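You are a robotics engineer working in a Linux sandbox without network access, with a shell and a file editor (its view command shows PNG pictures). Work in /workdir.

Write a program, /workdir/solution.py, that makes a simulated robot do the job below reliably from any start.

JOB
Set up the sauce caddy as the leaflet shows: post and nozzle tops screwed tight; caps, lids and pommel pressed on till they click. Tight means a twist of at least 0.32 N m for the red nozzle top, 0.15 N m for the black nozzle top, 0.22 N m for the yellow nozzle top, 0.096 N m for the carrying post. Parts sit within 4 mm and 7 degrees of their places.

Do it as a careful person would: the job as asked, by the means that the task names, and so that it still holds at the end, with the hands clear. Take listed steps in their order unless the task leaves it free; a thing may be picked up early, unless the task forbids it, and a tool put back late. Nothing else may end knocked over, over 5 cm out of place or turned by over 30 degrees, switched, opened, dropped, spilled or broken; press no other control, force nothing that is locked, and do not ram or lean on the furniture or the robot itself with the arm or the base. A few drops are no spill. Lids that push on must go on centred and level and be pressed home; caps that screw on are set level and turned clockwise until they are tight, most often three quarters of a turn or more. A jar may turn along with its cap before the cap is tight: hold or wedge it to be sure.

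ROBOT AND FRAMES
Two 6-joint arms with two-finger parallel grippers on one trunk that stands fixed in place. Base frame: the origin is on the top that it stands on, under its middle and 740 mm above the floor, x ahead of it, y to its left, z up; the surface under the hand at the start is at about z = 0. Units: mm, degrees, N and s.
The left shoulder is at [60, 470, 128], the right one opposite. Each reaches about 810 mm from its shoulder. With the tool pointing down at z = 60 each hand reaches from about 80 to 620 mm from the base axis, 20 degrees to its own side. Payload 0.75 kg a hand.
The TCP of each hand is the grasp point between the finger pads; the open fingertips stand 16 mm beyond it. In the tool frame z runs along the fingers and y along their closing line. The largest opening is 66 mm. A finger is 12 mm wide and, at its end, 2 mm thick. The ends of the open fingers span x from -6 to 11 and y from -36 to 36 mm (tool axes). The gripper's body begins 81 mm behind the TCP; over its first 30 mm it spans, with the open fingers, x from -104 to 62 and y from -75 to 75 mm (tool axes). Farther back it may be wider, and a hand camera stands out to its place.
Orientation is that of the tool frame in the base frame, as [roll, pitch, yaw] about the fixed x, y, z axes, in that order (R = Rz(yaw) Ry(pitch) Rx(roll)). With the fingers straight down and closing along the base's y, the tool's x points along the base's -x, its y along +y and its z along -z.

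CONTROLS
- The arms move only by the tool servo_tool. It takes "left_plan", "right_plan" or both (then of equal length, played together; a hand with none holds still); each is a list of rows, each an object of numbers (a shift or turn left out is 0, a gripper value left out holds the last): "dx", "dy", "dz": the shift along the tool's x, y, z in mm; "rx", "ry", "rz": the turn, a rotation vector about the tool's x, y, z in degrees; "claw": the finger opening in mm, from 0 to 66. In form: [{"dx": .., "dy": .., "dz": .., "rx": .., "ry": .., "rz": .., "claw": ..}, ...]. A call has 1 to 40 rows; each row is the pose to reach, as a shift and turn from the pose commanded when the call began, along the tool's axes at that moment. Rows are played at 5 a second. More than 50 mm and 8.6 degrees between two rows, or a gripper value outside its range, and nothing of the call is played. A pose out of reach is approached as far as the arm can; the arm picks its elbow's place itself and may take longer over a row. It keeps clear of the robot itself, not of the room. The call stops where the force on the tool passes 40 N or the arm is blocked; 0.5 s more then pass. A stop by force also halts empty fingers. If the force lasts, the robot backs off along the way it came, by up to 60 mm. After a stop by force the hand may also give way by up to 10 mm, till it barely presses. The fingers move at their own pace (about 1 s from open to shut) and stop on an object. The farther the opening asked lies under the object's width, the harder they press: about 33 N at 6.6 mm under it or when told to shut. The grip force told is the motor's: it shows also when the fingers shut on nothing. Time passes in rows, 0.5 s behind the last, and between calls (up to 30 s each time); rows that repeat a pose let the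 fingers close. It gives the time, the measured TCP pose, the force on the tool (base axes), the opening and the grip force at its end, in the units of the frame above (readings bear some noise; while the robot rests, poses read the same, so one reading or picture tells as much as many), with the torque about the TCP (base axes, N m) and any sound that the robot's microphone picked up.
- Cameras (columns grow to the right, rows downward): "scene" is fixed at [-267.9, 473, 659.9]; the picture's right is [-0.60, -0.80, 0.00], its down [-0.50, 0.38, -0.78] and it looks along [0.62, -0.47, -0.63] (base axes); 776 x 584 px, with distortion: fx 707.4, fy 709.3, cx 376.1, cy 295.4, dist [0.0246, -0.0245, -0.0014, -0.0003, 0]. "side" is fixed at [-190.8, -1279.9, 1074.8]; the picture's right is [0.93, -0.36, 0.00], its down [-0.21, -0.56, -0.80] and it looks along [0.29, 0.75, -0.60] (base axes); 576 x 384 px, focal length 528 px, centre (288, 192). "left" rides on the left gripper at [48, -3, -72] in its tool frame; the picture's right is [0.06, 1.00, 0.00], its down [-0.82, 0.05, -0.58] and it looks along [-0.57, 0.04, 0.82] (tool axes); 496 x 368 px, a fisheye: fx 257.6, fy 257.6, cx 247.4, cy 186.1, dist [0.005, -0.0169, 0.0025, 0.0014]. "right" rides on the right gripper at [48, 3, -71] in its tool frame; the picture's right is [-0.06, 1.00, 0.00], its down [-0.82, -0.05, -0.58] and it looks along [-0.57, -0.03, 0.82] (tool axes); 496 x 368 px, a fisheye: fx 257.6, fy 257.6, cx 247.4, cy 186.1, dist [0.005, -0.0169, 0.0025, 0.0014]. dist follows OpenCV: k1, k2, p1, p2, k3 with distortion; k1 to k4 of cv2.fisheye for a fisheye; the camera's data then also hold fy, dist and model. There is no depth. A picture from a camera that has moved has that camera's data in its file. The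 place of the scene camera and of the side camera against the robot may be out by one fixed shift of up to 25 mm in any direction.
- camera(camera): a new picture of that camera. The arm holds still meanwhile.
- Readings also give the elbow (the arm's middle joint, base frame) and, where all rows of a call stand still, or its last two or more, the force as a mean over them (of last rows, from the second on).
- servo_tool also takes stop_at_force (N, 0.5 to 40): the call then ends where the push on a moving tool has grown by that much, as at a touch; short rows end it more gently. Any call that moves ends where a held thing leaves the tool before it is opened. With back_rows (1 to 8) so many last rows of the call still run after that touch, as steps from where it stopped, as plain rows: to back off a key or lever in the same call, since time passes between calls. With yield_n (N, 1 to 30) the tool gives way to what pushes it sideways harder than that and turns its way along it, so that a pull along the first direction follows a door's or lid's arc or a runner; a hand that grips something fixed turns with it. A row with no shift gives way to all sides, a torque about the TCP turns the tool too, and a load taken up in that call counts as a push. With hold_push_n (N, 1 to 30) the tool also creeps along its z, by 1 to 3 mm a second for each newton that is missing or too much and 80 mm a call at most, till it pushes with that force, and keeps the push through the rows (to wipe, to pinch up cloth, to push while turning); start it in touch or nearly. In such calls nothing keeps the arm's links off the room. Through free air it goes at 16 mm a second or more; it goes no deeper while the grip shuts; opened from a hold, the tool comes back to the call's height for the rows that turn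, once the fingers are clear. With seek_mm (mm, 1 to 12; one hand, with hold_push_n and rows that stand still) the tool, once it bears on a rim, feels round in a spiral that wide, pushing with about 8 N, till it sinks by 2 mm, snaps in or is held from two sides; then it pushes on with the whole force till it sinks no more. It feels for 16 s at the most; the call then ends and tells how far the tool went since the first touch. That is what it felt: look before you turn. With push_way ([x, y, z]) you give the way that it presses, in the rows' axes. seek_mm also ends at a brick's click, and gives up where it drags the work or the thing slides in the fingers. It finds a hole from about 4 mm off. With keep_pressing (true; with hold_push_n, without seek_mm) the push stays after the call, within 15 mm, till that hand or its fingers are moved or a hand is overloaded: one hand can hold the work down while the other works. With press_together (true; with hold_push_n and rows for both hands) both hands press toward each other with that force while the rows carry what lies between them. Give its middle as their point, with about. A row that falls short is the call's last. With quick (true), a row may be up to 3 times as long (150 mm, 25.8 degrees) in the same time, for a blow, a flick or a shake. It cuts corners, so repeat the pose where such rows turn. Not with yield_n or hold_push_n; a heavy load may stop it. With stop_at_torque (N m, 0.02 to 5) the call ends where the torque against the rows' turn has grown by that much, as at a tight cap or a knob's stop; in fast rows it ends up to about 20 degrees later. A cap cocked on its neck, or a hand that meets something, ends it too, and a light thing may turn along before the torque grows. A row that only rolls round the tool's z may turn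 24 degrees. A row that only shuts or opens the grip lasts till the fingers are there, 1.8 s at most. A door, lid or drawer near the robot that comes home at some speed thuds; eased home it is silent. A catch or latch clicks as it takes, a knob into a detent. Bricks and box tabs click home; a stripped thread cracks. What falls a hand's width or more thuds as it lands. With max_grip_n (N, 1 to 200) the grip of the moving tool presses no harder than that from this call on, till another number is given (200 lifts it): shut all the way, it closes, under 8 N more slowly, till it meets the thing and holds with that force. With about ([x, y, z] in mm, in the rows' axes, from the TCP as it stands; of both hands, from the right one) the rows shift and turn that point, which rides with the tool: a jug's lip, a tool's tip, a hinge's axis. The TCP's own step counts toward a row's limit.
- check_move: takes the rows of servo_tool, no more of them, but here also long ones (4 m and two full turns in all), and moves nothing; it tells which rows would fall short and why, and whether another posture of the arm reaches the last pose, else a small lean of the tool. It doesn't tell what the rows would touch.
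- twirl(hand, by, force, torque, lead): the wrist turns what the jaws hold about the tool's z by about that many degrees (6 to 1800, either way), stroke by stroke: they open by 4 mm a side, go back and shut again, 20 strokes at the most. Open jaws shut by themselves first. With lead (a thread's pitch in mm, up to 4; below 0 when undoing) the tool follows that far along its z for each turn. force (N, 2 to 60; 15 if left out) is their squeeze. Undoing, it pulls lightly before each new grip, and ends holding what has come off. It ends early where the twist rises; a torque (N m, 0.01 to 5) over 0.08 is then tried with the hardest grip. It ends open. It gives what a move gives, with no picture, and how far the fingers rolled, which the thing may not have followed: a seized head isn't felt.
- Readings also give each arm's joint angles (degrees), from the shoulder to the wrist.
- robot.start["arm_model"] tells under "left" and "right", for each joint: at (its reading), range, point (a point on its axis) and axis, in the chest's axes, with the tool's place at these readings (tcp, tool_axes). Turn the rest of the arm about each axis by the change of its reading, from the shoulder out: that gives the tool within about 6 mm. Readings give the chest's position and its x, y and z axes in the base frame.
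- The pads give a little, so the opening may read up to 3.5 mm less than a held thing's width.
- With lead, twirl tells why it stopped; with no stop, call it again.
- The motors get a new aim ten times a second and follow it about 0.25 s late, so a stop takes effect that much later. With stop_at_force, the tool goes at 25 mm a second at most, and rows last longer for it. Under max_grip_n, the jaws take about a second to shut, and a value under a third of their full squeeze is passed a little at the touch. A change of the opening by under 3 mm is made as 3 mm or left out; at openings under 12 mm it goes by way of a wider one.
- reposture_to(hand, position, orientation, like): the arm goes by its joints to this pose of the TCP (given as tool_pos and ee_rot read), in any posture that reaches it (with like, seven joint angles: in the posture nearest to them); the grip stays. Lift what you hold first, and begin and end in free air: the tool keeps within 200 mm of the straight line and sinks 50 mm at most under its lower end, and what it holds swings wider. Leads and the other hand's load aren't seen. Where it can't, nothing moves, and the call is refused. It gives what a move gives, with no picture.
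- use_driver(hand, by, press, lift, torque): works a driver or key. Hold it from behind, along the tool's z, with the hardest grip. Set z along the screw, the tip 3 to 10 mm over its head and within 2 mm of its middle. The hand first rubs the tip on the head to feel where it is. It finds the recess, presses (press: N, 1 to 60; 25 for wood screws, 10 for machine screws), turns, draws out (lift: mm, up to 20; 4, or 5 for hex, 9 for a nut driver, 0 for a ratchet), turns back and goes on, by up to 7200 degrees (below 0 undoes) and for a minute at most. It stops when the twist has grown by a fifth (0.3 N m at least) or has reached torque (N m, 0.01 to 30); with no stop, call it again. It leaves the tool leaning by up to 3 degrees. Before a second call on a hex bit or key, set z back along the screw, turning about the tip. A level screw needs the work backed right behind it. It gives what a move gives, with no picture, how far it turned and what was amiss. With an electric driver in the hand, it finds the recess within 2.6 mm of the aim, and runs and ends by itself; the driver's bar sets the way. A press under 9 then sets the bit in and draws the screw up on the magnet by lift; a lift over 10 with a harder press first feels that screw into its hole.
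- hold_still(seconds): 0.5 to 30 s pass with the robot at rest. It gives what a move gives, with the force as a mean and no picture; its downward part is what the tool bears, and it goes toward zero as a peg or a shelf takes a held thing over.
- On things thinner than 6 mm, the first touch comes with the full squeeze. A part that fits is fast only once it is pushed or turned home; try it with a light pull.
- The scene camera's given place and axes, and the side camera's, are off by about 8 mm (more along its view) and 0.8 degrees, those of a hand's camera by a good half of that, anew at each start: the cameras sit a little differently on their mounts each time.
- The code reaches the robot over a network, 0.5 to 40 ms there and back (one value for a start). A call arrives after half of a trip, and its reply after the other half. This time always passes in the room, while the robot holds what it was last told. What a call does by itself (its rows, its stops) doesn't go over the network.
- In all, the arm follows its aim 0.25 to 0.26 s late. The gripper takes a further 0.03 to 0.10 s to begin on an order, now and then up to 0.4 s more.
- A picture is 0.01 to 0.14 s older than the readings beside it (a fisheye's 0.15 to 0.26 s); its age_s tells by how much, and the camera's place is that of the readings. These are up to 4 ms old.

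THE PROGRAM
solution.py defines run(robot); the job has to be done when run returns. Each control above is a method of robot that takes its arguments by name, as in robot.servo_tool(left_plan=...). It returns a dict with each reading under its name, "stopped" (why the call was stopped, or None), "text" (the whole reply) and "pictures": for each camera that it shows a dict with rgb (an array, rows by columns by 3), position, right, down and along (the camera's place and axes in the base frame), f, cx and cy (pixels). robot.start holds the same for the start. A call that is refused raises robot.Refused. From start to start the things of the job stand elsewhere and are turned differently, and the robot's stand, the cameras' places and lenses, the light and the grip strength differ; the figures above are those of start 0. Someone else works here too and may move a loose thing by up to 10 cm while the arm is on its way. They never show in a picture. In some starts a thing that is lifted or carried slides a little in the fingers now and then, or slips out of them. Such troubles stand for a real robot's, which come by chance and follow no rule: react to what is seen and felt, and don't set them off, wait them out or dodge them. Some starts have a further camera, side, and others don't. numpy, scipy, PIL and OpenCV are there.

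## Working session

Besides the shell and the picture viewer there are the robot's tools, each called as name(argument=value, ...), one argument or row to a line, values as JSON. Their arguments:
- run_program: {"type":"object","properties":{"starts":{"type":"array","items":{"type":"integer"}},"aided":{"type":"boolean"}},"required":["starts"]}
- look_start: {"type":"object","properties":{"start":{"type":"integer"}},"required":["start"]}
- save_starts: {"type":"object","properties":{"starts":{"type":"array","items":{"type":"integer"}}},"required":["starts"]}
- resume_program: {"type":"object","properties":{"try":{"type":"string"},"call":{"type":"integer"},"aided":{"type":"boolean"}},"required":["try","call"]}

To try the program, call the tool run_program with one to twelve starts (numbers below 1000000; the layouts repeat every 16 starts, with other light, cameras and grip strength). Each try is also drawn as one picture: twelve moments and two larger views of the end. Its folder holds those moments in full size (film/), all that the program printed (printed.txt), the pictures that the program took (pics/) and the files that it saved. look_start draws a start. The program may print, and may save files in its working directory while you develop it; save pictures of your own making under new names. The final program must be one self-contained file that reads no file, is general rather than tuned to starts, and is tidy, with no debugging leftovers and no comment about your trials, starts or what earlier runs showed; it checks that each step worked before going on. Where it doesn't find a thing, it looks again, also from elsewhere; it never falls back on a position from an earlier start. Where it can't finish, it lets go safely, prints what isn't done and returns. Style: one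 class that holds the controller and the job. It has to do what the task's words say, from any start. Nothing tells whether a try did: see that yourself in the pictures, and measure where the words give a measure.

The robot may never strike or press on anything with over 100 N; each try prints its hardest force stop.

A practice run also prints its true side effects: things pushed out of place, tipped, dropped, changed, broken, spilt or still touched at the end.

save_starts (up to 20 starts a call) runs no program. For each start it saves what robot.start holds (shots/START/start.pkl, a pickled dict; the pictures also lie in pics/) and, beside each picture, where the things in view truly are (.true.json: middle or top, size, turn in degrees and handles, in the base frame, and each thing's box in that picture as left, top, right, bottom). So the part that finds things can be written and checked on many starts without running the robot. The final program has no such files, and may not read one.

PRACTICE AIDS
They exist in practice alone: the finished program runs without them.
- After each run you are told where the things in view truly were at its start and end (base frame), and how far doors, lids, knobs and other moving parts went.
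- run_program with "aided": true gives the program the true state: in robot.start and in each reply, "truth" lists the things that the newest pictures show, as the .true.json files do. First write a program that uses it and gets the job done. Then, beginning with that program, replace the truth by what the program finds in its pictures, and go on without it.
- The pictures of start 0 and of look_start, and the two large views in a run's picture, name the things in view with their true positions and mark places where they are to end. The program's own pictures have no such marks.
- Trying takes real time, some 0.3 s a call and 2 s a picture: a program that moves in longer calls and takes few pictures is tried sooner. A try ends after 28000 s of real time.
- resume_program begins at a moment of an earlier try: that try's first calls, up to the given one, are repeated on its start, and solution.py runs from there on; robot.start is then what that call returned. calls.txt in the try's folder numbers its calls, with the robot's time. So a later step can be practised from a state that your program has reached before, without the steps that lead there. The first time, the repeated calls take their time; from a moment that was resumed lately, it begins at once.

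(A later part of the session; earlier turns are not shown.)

View /workdir/tmp/a.png

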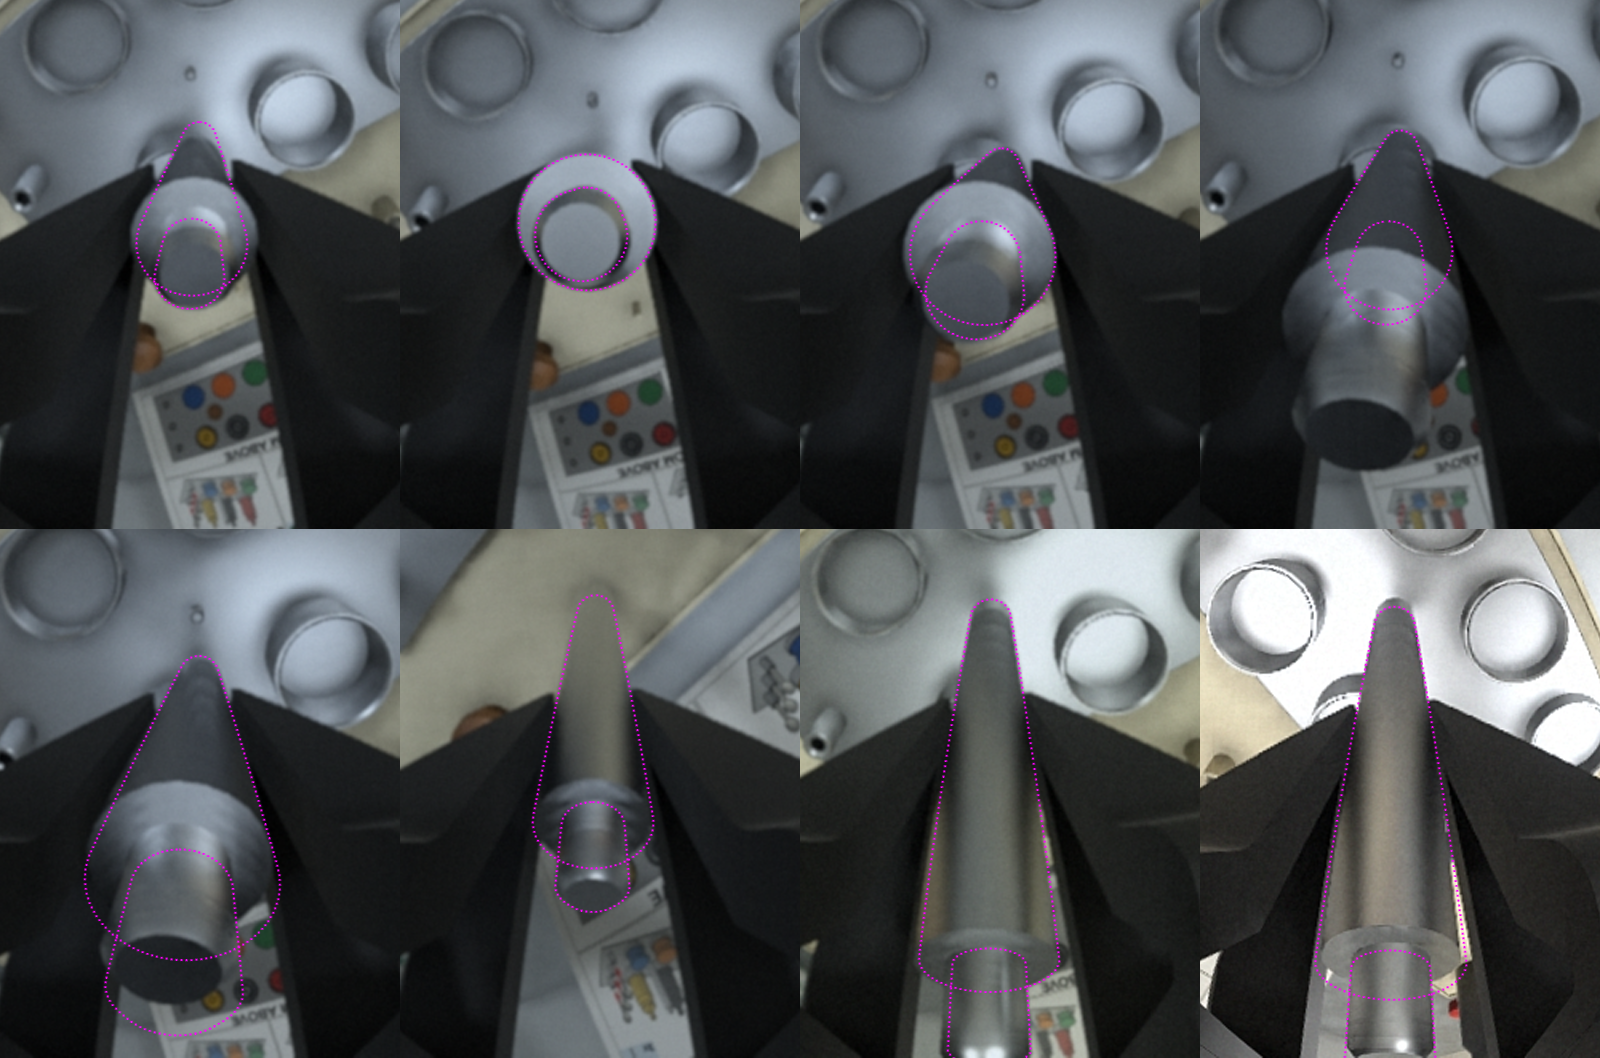

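```bash
cd /workdir; ls; wc -l src/*.py solution.py
```

```text
dev
pics
runs
shots
solution.py
src
start0
tmp
   148 src/a_geo.py
   416 src/b_vision.py
   255 src/c_sense.py
   344 src/d_move.py
   470 src/e_job.py
   415 src/f_steps.py
  2037 solution.py
  4085 total
```

```bash
cd /workdir; cat src/e_job.py
```

```text
from d_move import *

GRIP_HEIGHT = {'post': 108, 'bottle': 76, 'nozzle': 8, 'cap': 10.5, 'pot': 34, 'lid': 7.5,
               'spoon': 54, 'pommel': 22.5}
LYING_GRIP = {'post': 85, 'bottle': 60, 'nozzle': 8, 'cap': 11, 'pot': 24, 'lid': 6, 'spoon': 50,
              'pommel': 22.5}
YAWS = np.arange(0, 360, 15.0)
SPOON_YAWS = np.arange(72, 109, 2.0)  # the fingers close across the flat of the bowl
LEANS = [(lean, lean) for lean in (0, 12, -12, 24, -24, 36, -36, 48, -48)]
TIPPING = [(43, -37), (-37, 43)]
# Where each camera looks to find the loose things: x, y and the way it faces.
SURVEY = {'left': [(60, 400, 70), (130, 230, 0), (40, 130, -80), (-30, 320, -170), (-170, 260, -170)],
          'right': [(80, -280, 0), (40, -110, 80), (-30, -300, 170), (-190, -260, 170)]}
IN_HOLDER = [0.7, 0.7, 0.3, 0.3, 0.3, 0.1]  # how far a part may shift and turn there
NO_WAY = SimpleNamespace(cost=np.inf)


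def cost(way):
    return way.cost


def opening_for(kind):
    return min(OPEN, GRIP_WIDTH[kind] + 22.0)


def approach_to(part):
    """From where, in the tool's frame, the open fingers close in on a part."""
    if part.kind == 'post' and part.frame[2, 2] > 0.7:
        return pose(34 * EX)
    return pose(-(50 if part.kind == 'bottle' else 38) * EZ)


def heading(vector):
    return np.degrees(np.arctan2(vector[1], vector[0]))


class Handle(Move):
    # ------------------------------------------------------------ looking round

    def rate(self, hand, tools, gap, load=None, ignore=()):
        """A cost for each tool pose: high near limits and things, infinite where it won't do."""
        q = self.joints_for(hand, tools)
        room = joint_room(q)
        costs = np.full(len(q), np.inf)
        if (room > 0).any():
            space = self.clearance(hand, q[room > 0], gap, load, ignore)
            costs[room > 0] = np.where(space > 2, 40 * np.maximum(0, 1 - space / 12) ** 2, np.inf)
        stretched = (np.maximum(0, 55 - q[:, 2]) / 10) ** 2
        return costs + 12 * np.maximum(0, 1 - room / 12) + stretched

    def effort(self, hand, tools):
        moves = abs(self.joints_for(hand, tools) - self.joints(hand)).max(-1)
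        return moves / 40 + self.arms[hand].parked

    def hidden(self, target, eyes):
        """For each eye, whether some other part stands between it and the target."""
        rays, hidden = np.linspace(target, eyes, 24), np.zeros(len(eyes), bool)
        for part in self.standing_about():
            ends = carry(part.frame, HEIGHT[part.kind] * np.array([0 * EZ, EZ]))
            if rod_distance(target, *ends) > RADIUS[part.kind] + 3:
                hidden |= rod_distance(rays, *ends).min(0) < RADIUS[part.kind] + 3
        return hidden

    def viewpoint(self, target, distance, hands=tuple(SIDE), yaw=None, slant=8, extra=0.0):
        """A hand and a pose from which its camera looks at the target, so far from the vertical."""
        yaws, leans = (a.ravel() for a in np.meshgrid(YAWS, (0, -12, 12, 24, 36)))
        axes, off = facing(yaws, leans), np.clip(slant - leans, 12, 45)
        best = NO_WAY
        for hand in hands:
            seen_at = self.arms[hand].mount[:3, 3] + distance * about(EY, -off)[..., 2]
            tools = pose(target - (axes @ seen_at[..., None])[..., 0], axes)
            costs = self.rate(hand, tools, OPEN, self.load(hand))
            costs += abs(leans + off - slant) / 6 + abs(leans) / 30 + self.effort(hand, tools) / 3
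            costs += slant / 3 * self.hidden(target, (tools @ self.arms[hand].mount)[:, :3, 3])
            costs += extra + self.whim * self.dice.random(len(costs))
            if yaw is not None:
                costs += abs((yaws - yaw + 180) % 360 - 180) / 8
            best = min(best, SimpleNamespace(cost=costs.min(), hand=hand, tool=tools[costs.argmin()]),
                       key=cost)
        return best

    def look_from(self, way):
        if np.isinf(way.cost):
            raise Trouble('there is no place to look from')
        self.travel(way.hand, way.tool, claw=OPEN)
        return self.look(way.hand)

    def overview(self, hand):
        """Pictures of all the table on a hand's side."""
        stray = 10 * self.whim * self.dice.uniform(-1, 1, (len(SURVEY[hand]), 3)) * [1, 1, 0]
        return [self.look_from(self.viewpoint([x, y, 0] + shift, 385 - 6 * self.whim, [hand], yaw))
                for (x, y, yaw), shift in zip(SURVEY[hand], stray)]

    def table_spots(self, hand):
        spots = np.mgrid[-380:290:4.0, -560:620:4.0, 0:1].reshape(3, -1).T
        return spots[(spots[:, 1] * SIDE[hand] > -60)
                     & (spots[:, 0] + self.origin(hand)[0] > -110)]

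    def survey(self):
        """Calibrates both arms on the tray and finds the loose parts."""
        views = {}
        for hand in SIDE:
            self.anchor(hand)
            self.slide(hand, pose([min(0, 225 - self.reading(hand)[0, 3]), 0, 0]) @ self.tool(hand), 35)
        for hand, side in SIDE.items():
            start = np.array([230, 200 * side, 330]) - self.origin(hand)
            self.travel(hand, pose(start, DOWN), claw=OPEN)
            views[hand] = [self.look(hand)] + self.overview(hand)
            self.park(hand)
            for view in views[hand]:
                self.place_view(view)
        for part in self.parts.values():
            if part.frame is None:
                hand = 'left' if part.colour in SAUCES else 'right'
                score, frame = self.search(part, views[hand], self.table_spots(hand))
                part.frame = frame if score > 0.4 else None

    def find(self, part):
        """Looks for a part round where it was last seen, and then all over the table."""
        if part.stand is not None:
            view = self.look_from(self.viewpoint(middle(part, part.stand), 200, slant=50))
            if self.best_fit(part, view, [part.stand], IN_HOLDER)[0] > 0.25:
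                part.frame = part.stand
                return
        if part.frame is not None:
            part.last_seen = middle(part) * [1, 1, 0]
        part.frame, part.sure, part.seen_close = None, False, False
        if part.last_seen is not None:
            centre, views, yaw = part.last_seen, [], None
            for distance, enough in ((330, 0.7), (270, 0.5)):
                views.append(self.look_from(self.viewpoint(centre, distance, yaw=yaw, slant=20)))
                score, frame = self.search(part, views, centre + level_grid(170, 4.0), True)
                if score > enough:
                    part.frame = frame
                    return
                yaw = heading(views[0].tool[:3, 0])
        for hand in sorted(SIDE, key=lambda h: (h == 'left') != (part.colour in SAUCES)):
            score, frame = self.search(part, self.overview(hand), self.table_spots(hand), True)
            if score > 0.45:
                part.frame = frame
                return
        raise Trouble(f'the {part.name} is nowhere to be seen')

    def best_fit(self, part, view, frames, spread, axes=np.eye(3), pivot=None, doubt=lambda frame: 0):
        """Fits the part's outline from each of these poses; gives the best score and its pose."""
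        usable, found = self.usable(view, part), []
        if part.colour == 'black':
            view = shaded(view, bodies(part, frames[0]), usable)
        for k, frame in enumerate(frames):
            frame, score = fit_part(part, frame, [view], [usable], spread, axes, (8, 6, 4, 3, 3), pivot)
            if part.colour != 'grey':
                score = (score + agreement(part, frame, [view], [usable])) / 2
            found.append((score - 0.03 * (k > 0) - doubt(frame), frame))
        return max(found, key=first)

    def refit(self, part, view, radius=12.0):
        """Corrects where a loose part is from a near view; tells whether it points as it did.

        In the nearest views, those with a small radius, the hand's shadow may half hide it.
        """
        axis = part.frame[:3, 2]
        if part.colour == 'grey':
            score, frame = self.best_fit(part, view, [part.frame], IN_HOLDER)
        else:
            axes = [axis] if abs(axis[2]) > 0.7 else about(EZ, np.arange(-30, 31, 15)) @ axis
            if part.kind == 'cap' and radius > 8:
                axes = [EZ, *about(EZ, YAWS[:12])[..., 0]]
            score, frame = self.search_near(part, [view], [self.usable(view, part)], part.frame,
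                                            axes, radius)
            if score < 0.45:
                if not part.seen_close:
                    part.missed_at.append(middle(part))
                elif radius < 8 and score > 0.2:
                    return True
                raise Trouble(f'the {part.name} is not where it was')
            part.seen_close = True
        if part.kind == 'cap':
            outward, squareness, light = near_end(frame, view, self.usable(view, part))
            clear = score > 0.55 and squareness > 0.55 and not 0.68 < light < 0.82
            part.sure = clear or part.sure and abs(axis @ frame[:3, 2]) > 0.75
            if frame[:3, 2] @ (outward * (light - 0.75) if clear else axis) < 0:
                frame = frame @ pose(HEIGHT['cap'] * EZ, DOWN)
        part.frame = pose(frame[:3, 3], swing(axis, frame[:3, 2]) @ part.frame[:3, :3])
        part.score = score
        return axis @ frame[:3, 2] > 0.9

    def inspect(self, cap):
        """Looks at the ends of a tip cap, to learn which of them is open."""
        for tried in range(3):
            axis = cap.frame[:3, 2]
            if cap.sure:
                return
            if abs(axis[2]) > 0.7:
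                yaws, slant = [None if tried == 0 else 120 * tried], 22
            else:
                yaws, slant = [heading(axis), heading(-axis)], 52
            ways = [min((self.viewpoint(middle(cap), distance, yaw=yaw, slant=slant, extra=distance / 12)
                         for distance in (135, 170, 215)), key=cost) for yaw in yaws]
            ways = sorted((way for way in ways if way.cost < 45), key=cost)
            if ways:
                self.refit(cap, self.look_from(ways[tried % len(ways)]), 15)

    def check_hold(self, hand, view):
        """Measures how the held part lies in the fingers; a spoon shows too faintly for that."""
        part = self.arms[hand].held
        pads, grip = view.tool @ pose(PAD), pose(-PAD) @ part.in_hand

        def doubt(frame):
            """A cap is too small for its distance to show well, so a long slide needs good proof."""
            return 0.025 * (part.kind == 'cap') * np.linalg.norm(middle(part, frame) - middle(part, pads @ grip))

        def fitted(frames, turning):
            return self.best_fit(part, view, frames, [0.6, 0.3, 0.6, 0.6 * turning, turning, 0.1],
                                 pads[:3, :3], inverse(grip)[:3, 3], doubt)

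        def rough(tilts):
            x, z, tilt = (a.ravel() for a in np.meshgrid(np.arange(-6, 6.1), np.arange(-4, 12), tilts))
            trials = pads @ pose(np.stack([x, 0 * x, z], -1), about(EY, tilt)) @ grip
            return best_trial(part, trials, [view], [self.usable(view, part)], 0.008 * abs(tilt))[1]

        if part.kind == 'spoon':
            return
        if part.kind == 'post':
            score, frame = fitted([pads @ pose(down * EZ, about(EY, tilt)) @ grip
                                   for down in (0, 4, 8) for tilt in (0, -2, 2, -5, 5)], 0.5)
            swings = np.arange(-6, 6.1, 0.2)
            frames = pads @ pose(rotation=about(EY, swings)) @ inverse(pads) @ frame
            frame = frames[(collar_match(view, frames) - 0.03 * abs(swings)).argmax()]
        else:
            guesses = [pads @ pose(shift) @ grip for shift in (0 * EZ, -4 * EX, 4 * EX, 4 * EZ - 2 * EX)]
            score, frame = fitted([*guesses, *raised(guesses[0], [-4, -8]), rough([0])], 0.04)
            tilted = fitted([rough([-12, -8, -4, 4, 8, 12])], 0.5)
            if tilted[0] > max(score + 0.12, 0.6):
                score, frame = tilted
        if score > (0.35 if part.kind == 'post' else 0.45):
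            part.in_hand = inverse(view.tool) @ frame
        return score

    # ------------------------------------------------------------ taking and setting down

    def plan(self, part, place, leans, judge=None):
        """The cheapest way to take a part and set it down on a place.

        leans are those of the tool, in pairs for taking and setting down. judge gives a cost
        to each way that the part's axis may then point.
        """
        best, axis = NO_WAY, part.frame[:3, 2]
        approach = approach_to(part)
        below = self.parts.get(part.carrier) if place[2] > PLATE_TOP else None
        keeps_its_turn = part.kind == 'spoon' and axis[2] > 0.7
        turns = SPOON_YAWS if keeps_its_turn else YAWS
        families = [turns] if abs(axis[2]) > 0.7 else [[heading(axis) + k] for k in (0, 180)]
        styles = [(False, 0), (True, 0)]  # whether the grip is a snug one, and its tilt about the part
        if part.kind == 'cap' and len(families) > 1:
            styles += [(True, 14), (True, -14)]
            families += [[heading(axis) + k] for k in (90, 270) if leans is not TIPPING]
        height = GRIP_HEIGHT[part.kind] if axis[2] > 0.7 else LYING_GRIP[part.kind]
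        floor = np.vstack(bodies(part))[:, 2].min()

        def room(hand, tools, width, gap, rise, ignore):
            costs = np.zeros(len(tools))
            for poses, opening in ((tools, gap), (tools @ approach, gap), (tools, width),
                                   (raised(tools, rise), width)):
                fine = np.isfinite(costs)
                costs[fine] = np.maximum(costs[fine], self.rate(hand, poses[fine], opening, ignore=ignore))
            return costs

        for (snug, tilt), (lean, lean_there), hand, yaws in itertools.product(styles, leans, SIDE, families):
            stray = self.dice.uniform(-6, 6) * (self.whim > 0 and snug)
            takes = pose(part.frame[:3, 3] + height * axis, about(axis, tilt) @ facing(yaws, lean + stray))
            takes = takes @ pose(-PAD - 2 * snug * EZ)
            by_its_ends = abs(takes[0, :3, 1] @ axis) > 0.7
            width = (HEIGHT if by_its_ends else GRIP_WIDTH)[part.kind]
            gap = min(width + 9, OPEN) if snug else opening_for(part.kind)
            takes = raised(takes, max(0, floor + 1.5 - carry(takes[0], self.hand_points(gap))[:, 2].min()))
            grips, axes = inverse(part.frame) @ takes, facing(turns, lean_there + stray)
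            turned = axes @ grips[0, :3, :3].T
            liked = np.full(len(turns), abs(lean - 3) / 5 + 8 * by_its_ends + 12 * snug + abs(tilt) / 3)
            liked += self.whim * self.dice.random() + (0 if judge is None else judge(turned[:, :, 2]))
            if liked.min() >= best.cost:
                continue
            lowest = (np.vstack(BODIES[part.kind]) @ turned[0, 2]).min()
            feet = place - lowest * EZ - HEIGHT[part.kind] / 2 * turned[:, :, 2] * [1, 1, 0]
            puts = pose(feet, turned) @ grips[0]
            take = room(hand, takes, width, gap, 28, [part]) + self.effort(hand, takes)
            if take.min() + liked.min() >= best.cost:
                continue
            take += self.whim * self.dice.random(len(take))
            put = room(hand, puts, width, opening_for(part.kind), 40, [part, below])
            rolls = [self.joints_for(hand, tools)[:, 5] for tools in (takes, puts)]
            costs = (take[:, None] + put + liked
                     + abs(rolls[0][:, None] - rolls[1]) / 60)
            if keeps_its_turn:
                costs += abs(turns[:, None] - 90) / 3 + (turns - (turns[:, None] + 90) / 2) ** 2
            i, j = np.unravel_index(costs.argmin(), costs.shape)
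            if costs[i, j] < best.cost:
                best = SimpleNamespace(cost=costs[i, j], hand=hand, grip=grips[i], gap=gap,
                                       goal=puts[j] @ inverse(grips[i]))
        return best

    def towers(self):
        """The places of the tall parts on the caddy."""
        return carry(self.plate, np.array([part.place for part in self.parts.values()
                                           if part.kind in ('post', 'bottle')]))

    def free_spots(self, part, middle_y, count=4):
        """Level places near that y of the base with room for the part and a hand."""
        origin = self.origin('left')
        spots = np.mgrid[100:420:15.0, -330:331:15.0, 0:1].reshape(3, -1).T - origin * [1, 1, 0]
        size = max(RADIUS[part.kind], 0 if part.frame[2, 2] > 0.7 else HEIGHT[part.kind] / 2)
        floors = floor_at(spots[:, None] + (size + 14) * CIRCLE)
        spots[:, 2] = floors[:, 0]
        things = [(*fixture[:2], fixture[2] + fixture[3] / 2) for fixture in self.fixtures()]
        things += [(x - origin[0], y - origin[1], r + top / 2) for x, y, r, top in FEET]
        things += [(*middle(other)[:2], RADIUS[other.kind] + middle(other)[2])
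                   for other in self.standing_about(part)]
        things = np.array(things + [(x, y, 100) for x, y, _ in self.towers()])
        room = (np.linalg.norm(spots[:, None, :2] - things[:, :2], axis=-1) - things[:, 2]).min(1) - size
        merit = np.minimum(room, 70) - 0.3 * np.hypot(*(spots + origin - [170, middle_y, 0])[:, :2].T)
        merit[(np.ptp(floors, axis=1) > 0) | (room < 12)] = -np.inf
        best = []
        while len(best) < count and merit.max() > -np.inf:
            best.append(spots[merit.argmax()])
            merit[np.linalg.norm(spots - best[-1], axis=1) < 50] = -np.inf
        return best

    def hand_over(self, part, place, leans):
        """The cheapest way to set an upright part down where it can better be taken from."""
        best, frame = NO_WAY, part.frame
        for spot in self.free_spots(part, 0):
            way = self.plan(part, spot, LEANS)
            if way.cost < best.cost:
                part.frame = way.goal
                way.cost += self.plan(part, place, leans).cost
                part.frame = frame
                best = min(best, way, key=cost)
        return best

    def righting(self, part):
        """The next move that brings a part that lies, or stands on its head, nearer to upright."""
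        side = np.sign(middle(part)[1] + self.origin('left')[1])
        spots = self.free_spots(part, 0, 3) + self.free_spots(part, 150 * side, 2)

        def upward(axes):
            return np.where(axes[:, 2] > 0.9, 0, np.inf)

        def easy_to_tip(spot):
            grips = [pose(spot + RADIUS[part.kind] * EZ, facing(YAWS + 180 * (lean > 0), lean)) @ pose(-PAD)
                     for lean, _ in TIPPING]
            costs = np.array([self.rate(hand, tools, opening_for(part.kind), ignore=[part])
                              + 4 * (k > 0) for hand in SIDE for k, tools in enumerate(grips)])
            costs = np.max([np.roll(costs, k, 1) for k in (-1, 0, 1)], axis=0).min(0)
            return lambda axes: np.where(abs(axes[:, 2]) < 0.4,
                                         costs[np.round(heading(axes.T) / 15).astype(int)], np.inf)

        lies = abs(part.frame[2, 2]) < 0.7
        ways = [self.plan(part, spot, TIPPING, judge=upward) for spot in spots if lies]
        if min(ways + [NO_WAY], key=cost).cost > 16:
            for spot in spots:
                ways.append(self.plan(part, spot, LEANS if lies else TIPPING, judge=easy_to_tip(spot)))
                if np.isfinite(ways[-1].cost):
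                    ways[-1].cost += 14
        return min(ways + [NO_WAY], key=cost)

    def grip(self, hand, part):
        """Shuts the fingers on a part, which draws it into their middle."""
        centre = pose(HEIGHT[part.kind] / 2 * EZ)
        gap = self.claw(hand, 0, max_grip_n=200)
        grip = pose(-PAD) @ inverse(self.tool(hand)) @ part.frame
        by_its_ends = abs(grip[1, 2]) > 0.7
        width = (HEIGHT if by_its_ends else GRIP_WIDTH)[part.kind]
        if self.now['stopped'] or not -4.5 < gap - width < 2.5:
            raise Trouble(f'the fingers missed the {part.name}')
        square = unit(grip[:3, 2] * ([0, 1, 0] if by_its_ends else [1, 0, 1]))
        grip = pose(rotation=swing(grip[:3, 2], square)) @ grip @ centre
        grip[1, 3] = 0
        self.arms[hand].held, part.in_hand = part, pose(PAD) @ grip @ inverse(centre)

    def take(self, part, way):
        """Picks a part up; tells False, and leaves it, if it has turned meanwhile."""
        hand, grip, approach = way.hand, way.grip, approach_to(part)
        self.travel(hand, part.frame @ grip @ approach, claw=way.gap)
        if not self.refit(part, self.look(hand)):
            return False
        self.settle(hand, part.frame @ grip @ approach, within=(3, 3, 8), tries=2)
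        self.slide(hand, raised(part.frame @ grip, 1.5))
        self.settle(hand, raised(part.frame @ grip, 1.5), within=(1.5, 1.5, 2.5), tries=2)
        if not self.refit(part, self.look(hand), 6):
            self.slide(hand, self.tool(hand) @ approach)
            return False
        self.settle(hand, part.frame @ grip, within=(0.9, 0.9, 1.5), tries=4)
        self.grip(hand, part)
        self.slide(hand, raised(self.tool(hand), 30), 8)
        return True

    def let_go(self, hand, frame):
        """Opens the fingers on the held part, which is then thought to be at frame."""
        arm, part = self.arms[hand], self.arms[hand].held
        self.bear(hand, self.tool(hand), 0 * EZ, claw=opening_for(part.kind), rest=3)
        arm.held, part.in_hand, part.frame = None, None, frame

    def release(self, hand, frame):
        """Lets go and draws back."""
        part = self.arms[hand].held
        self.let_go(hand, frame)
        self.slide(hand, self.tool(hand) @ approach_to(part), rest=1)

    def lower(self, hand, tool, heights, step=5):
        """Lowers the held part from height to height over a pose of the tool, till it is held up.

        Gives how far its foot then is from where that pose would have it.
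        """
        for height in heights:
            self.slide(hand, raised(tool, height), step, free=False, rest=1)
            miss = self.miss(hand, tool, self.arms[hand].held.in_hand[:3, 3])
            if miss[2] > height + 3:
                break
        return miss

    def set_down(self, hand, tool):
        """Sets the held part on the floor under a pose of the tool."""
        part = self.arms[hand].held
        self.travel(hand, raised(tool, 22))
        self.check_hold(hand, self.look(hand))
        corners = np.vstack(bodies(part, tool @ part.in_hand))
        lowest = min(corners[:, 2].min(), carry(tool, FINGER_POINTS)[:, 2].min() - 1)
        self.slide(hand, raised(tool, floor_at(corners.mean(0)) - lowest - 1), 8, free=False)
        frame = self.tool(hand) @ part.in_hand
        axis = np.sign(frame[2, 2]) * EZ if abs(frame[2, 2]) > 0.7 else unit(frame[:3, 2] * [1, 1, 0])
        self.release(hand, resting(part.kind, middle(part, frame), axis))
        self.refit(part, self.look(hand))

    def shift(self, part, way):
        if self.take(part, way):
            self.set_down(way.hand, way.goal @ way.grip)

    def fetch(self, part, place, leans):
        """Takes a part so that it can be set on its place; gives the hand and the part's goal."""
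        for _ in range(9):
            if part.kind == 'cap':
                self.inspect(part)
            if part.frame[2, 2] > 0.7:
                way = self.plan(part, place, leans)
                direct = way.cost < 12 or part.stand is not None
                detour = way if direct else self.hand_over(part, place, leans)
                if way.cost < detour.cost + 4:
                    if self.take(part, way):
                        return way.hand, way.goal
                    continue
            else:
                detour = self.righting(part)
            if np.isinf(detour.cost):
                break
            self.shift(part, detour)
        raise Trouble(f'there is no way to take the {part.name}')

    def prepare(self, part):
        """Stands a low part upright, away from where post and bottles will bar the way to it."""
        for _ in range(4):
            if part.kind == 'cap':
                self.inspect(part)
            cramped = level_distance(self.towers(), middle(part)).min() < 105
            if part.frame[2, 2] < 0.7:
                ways = [self.righting(part)]
            else:
                ways = [self.plan(part, spot, LEANS) for spot in self.free_spots(part, 60) if cramped]
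            way = min(ways + [NO_WAY], key=cost)
            if way.cost > (90 if cramped else 35):
                return
            self.shift(part, way)
```

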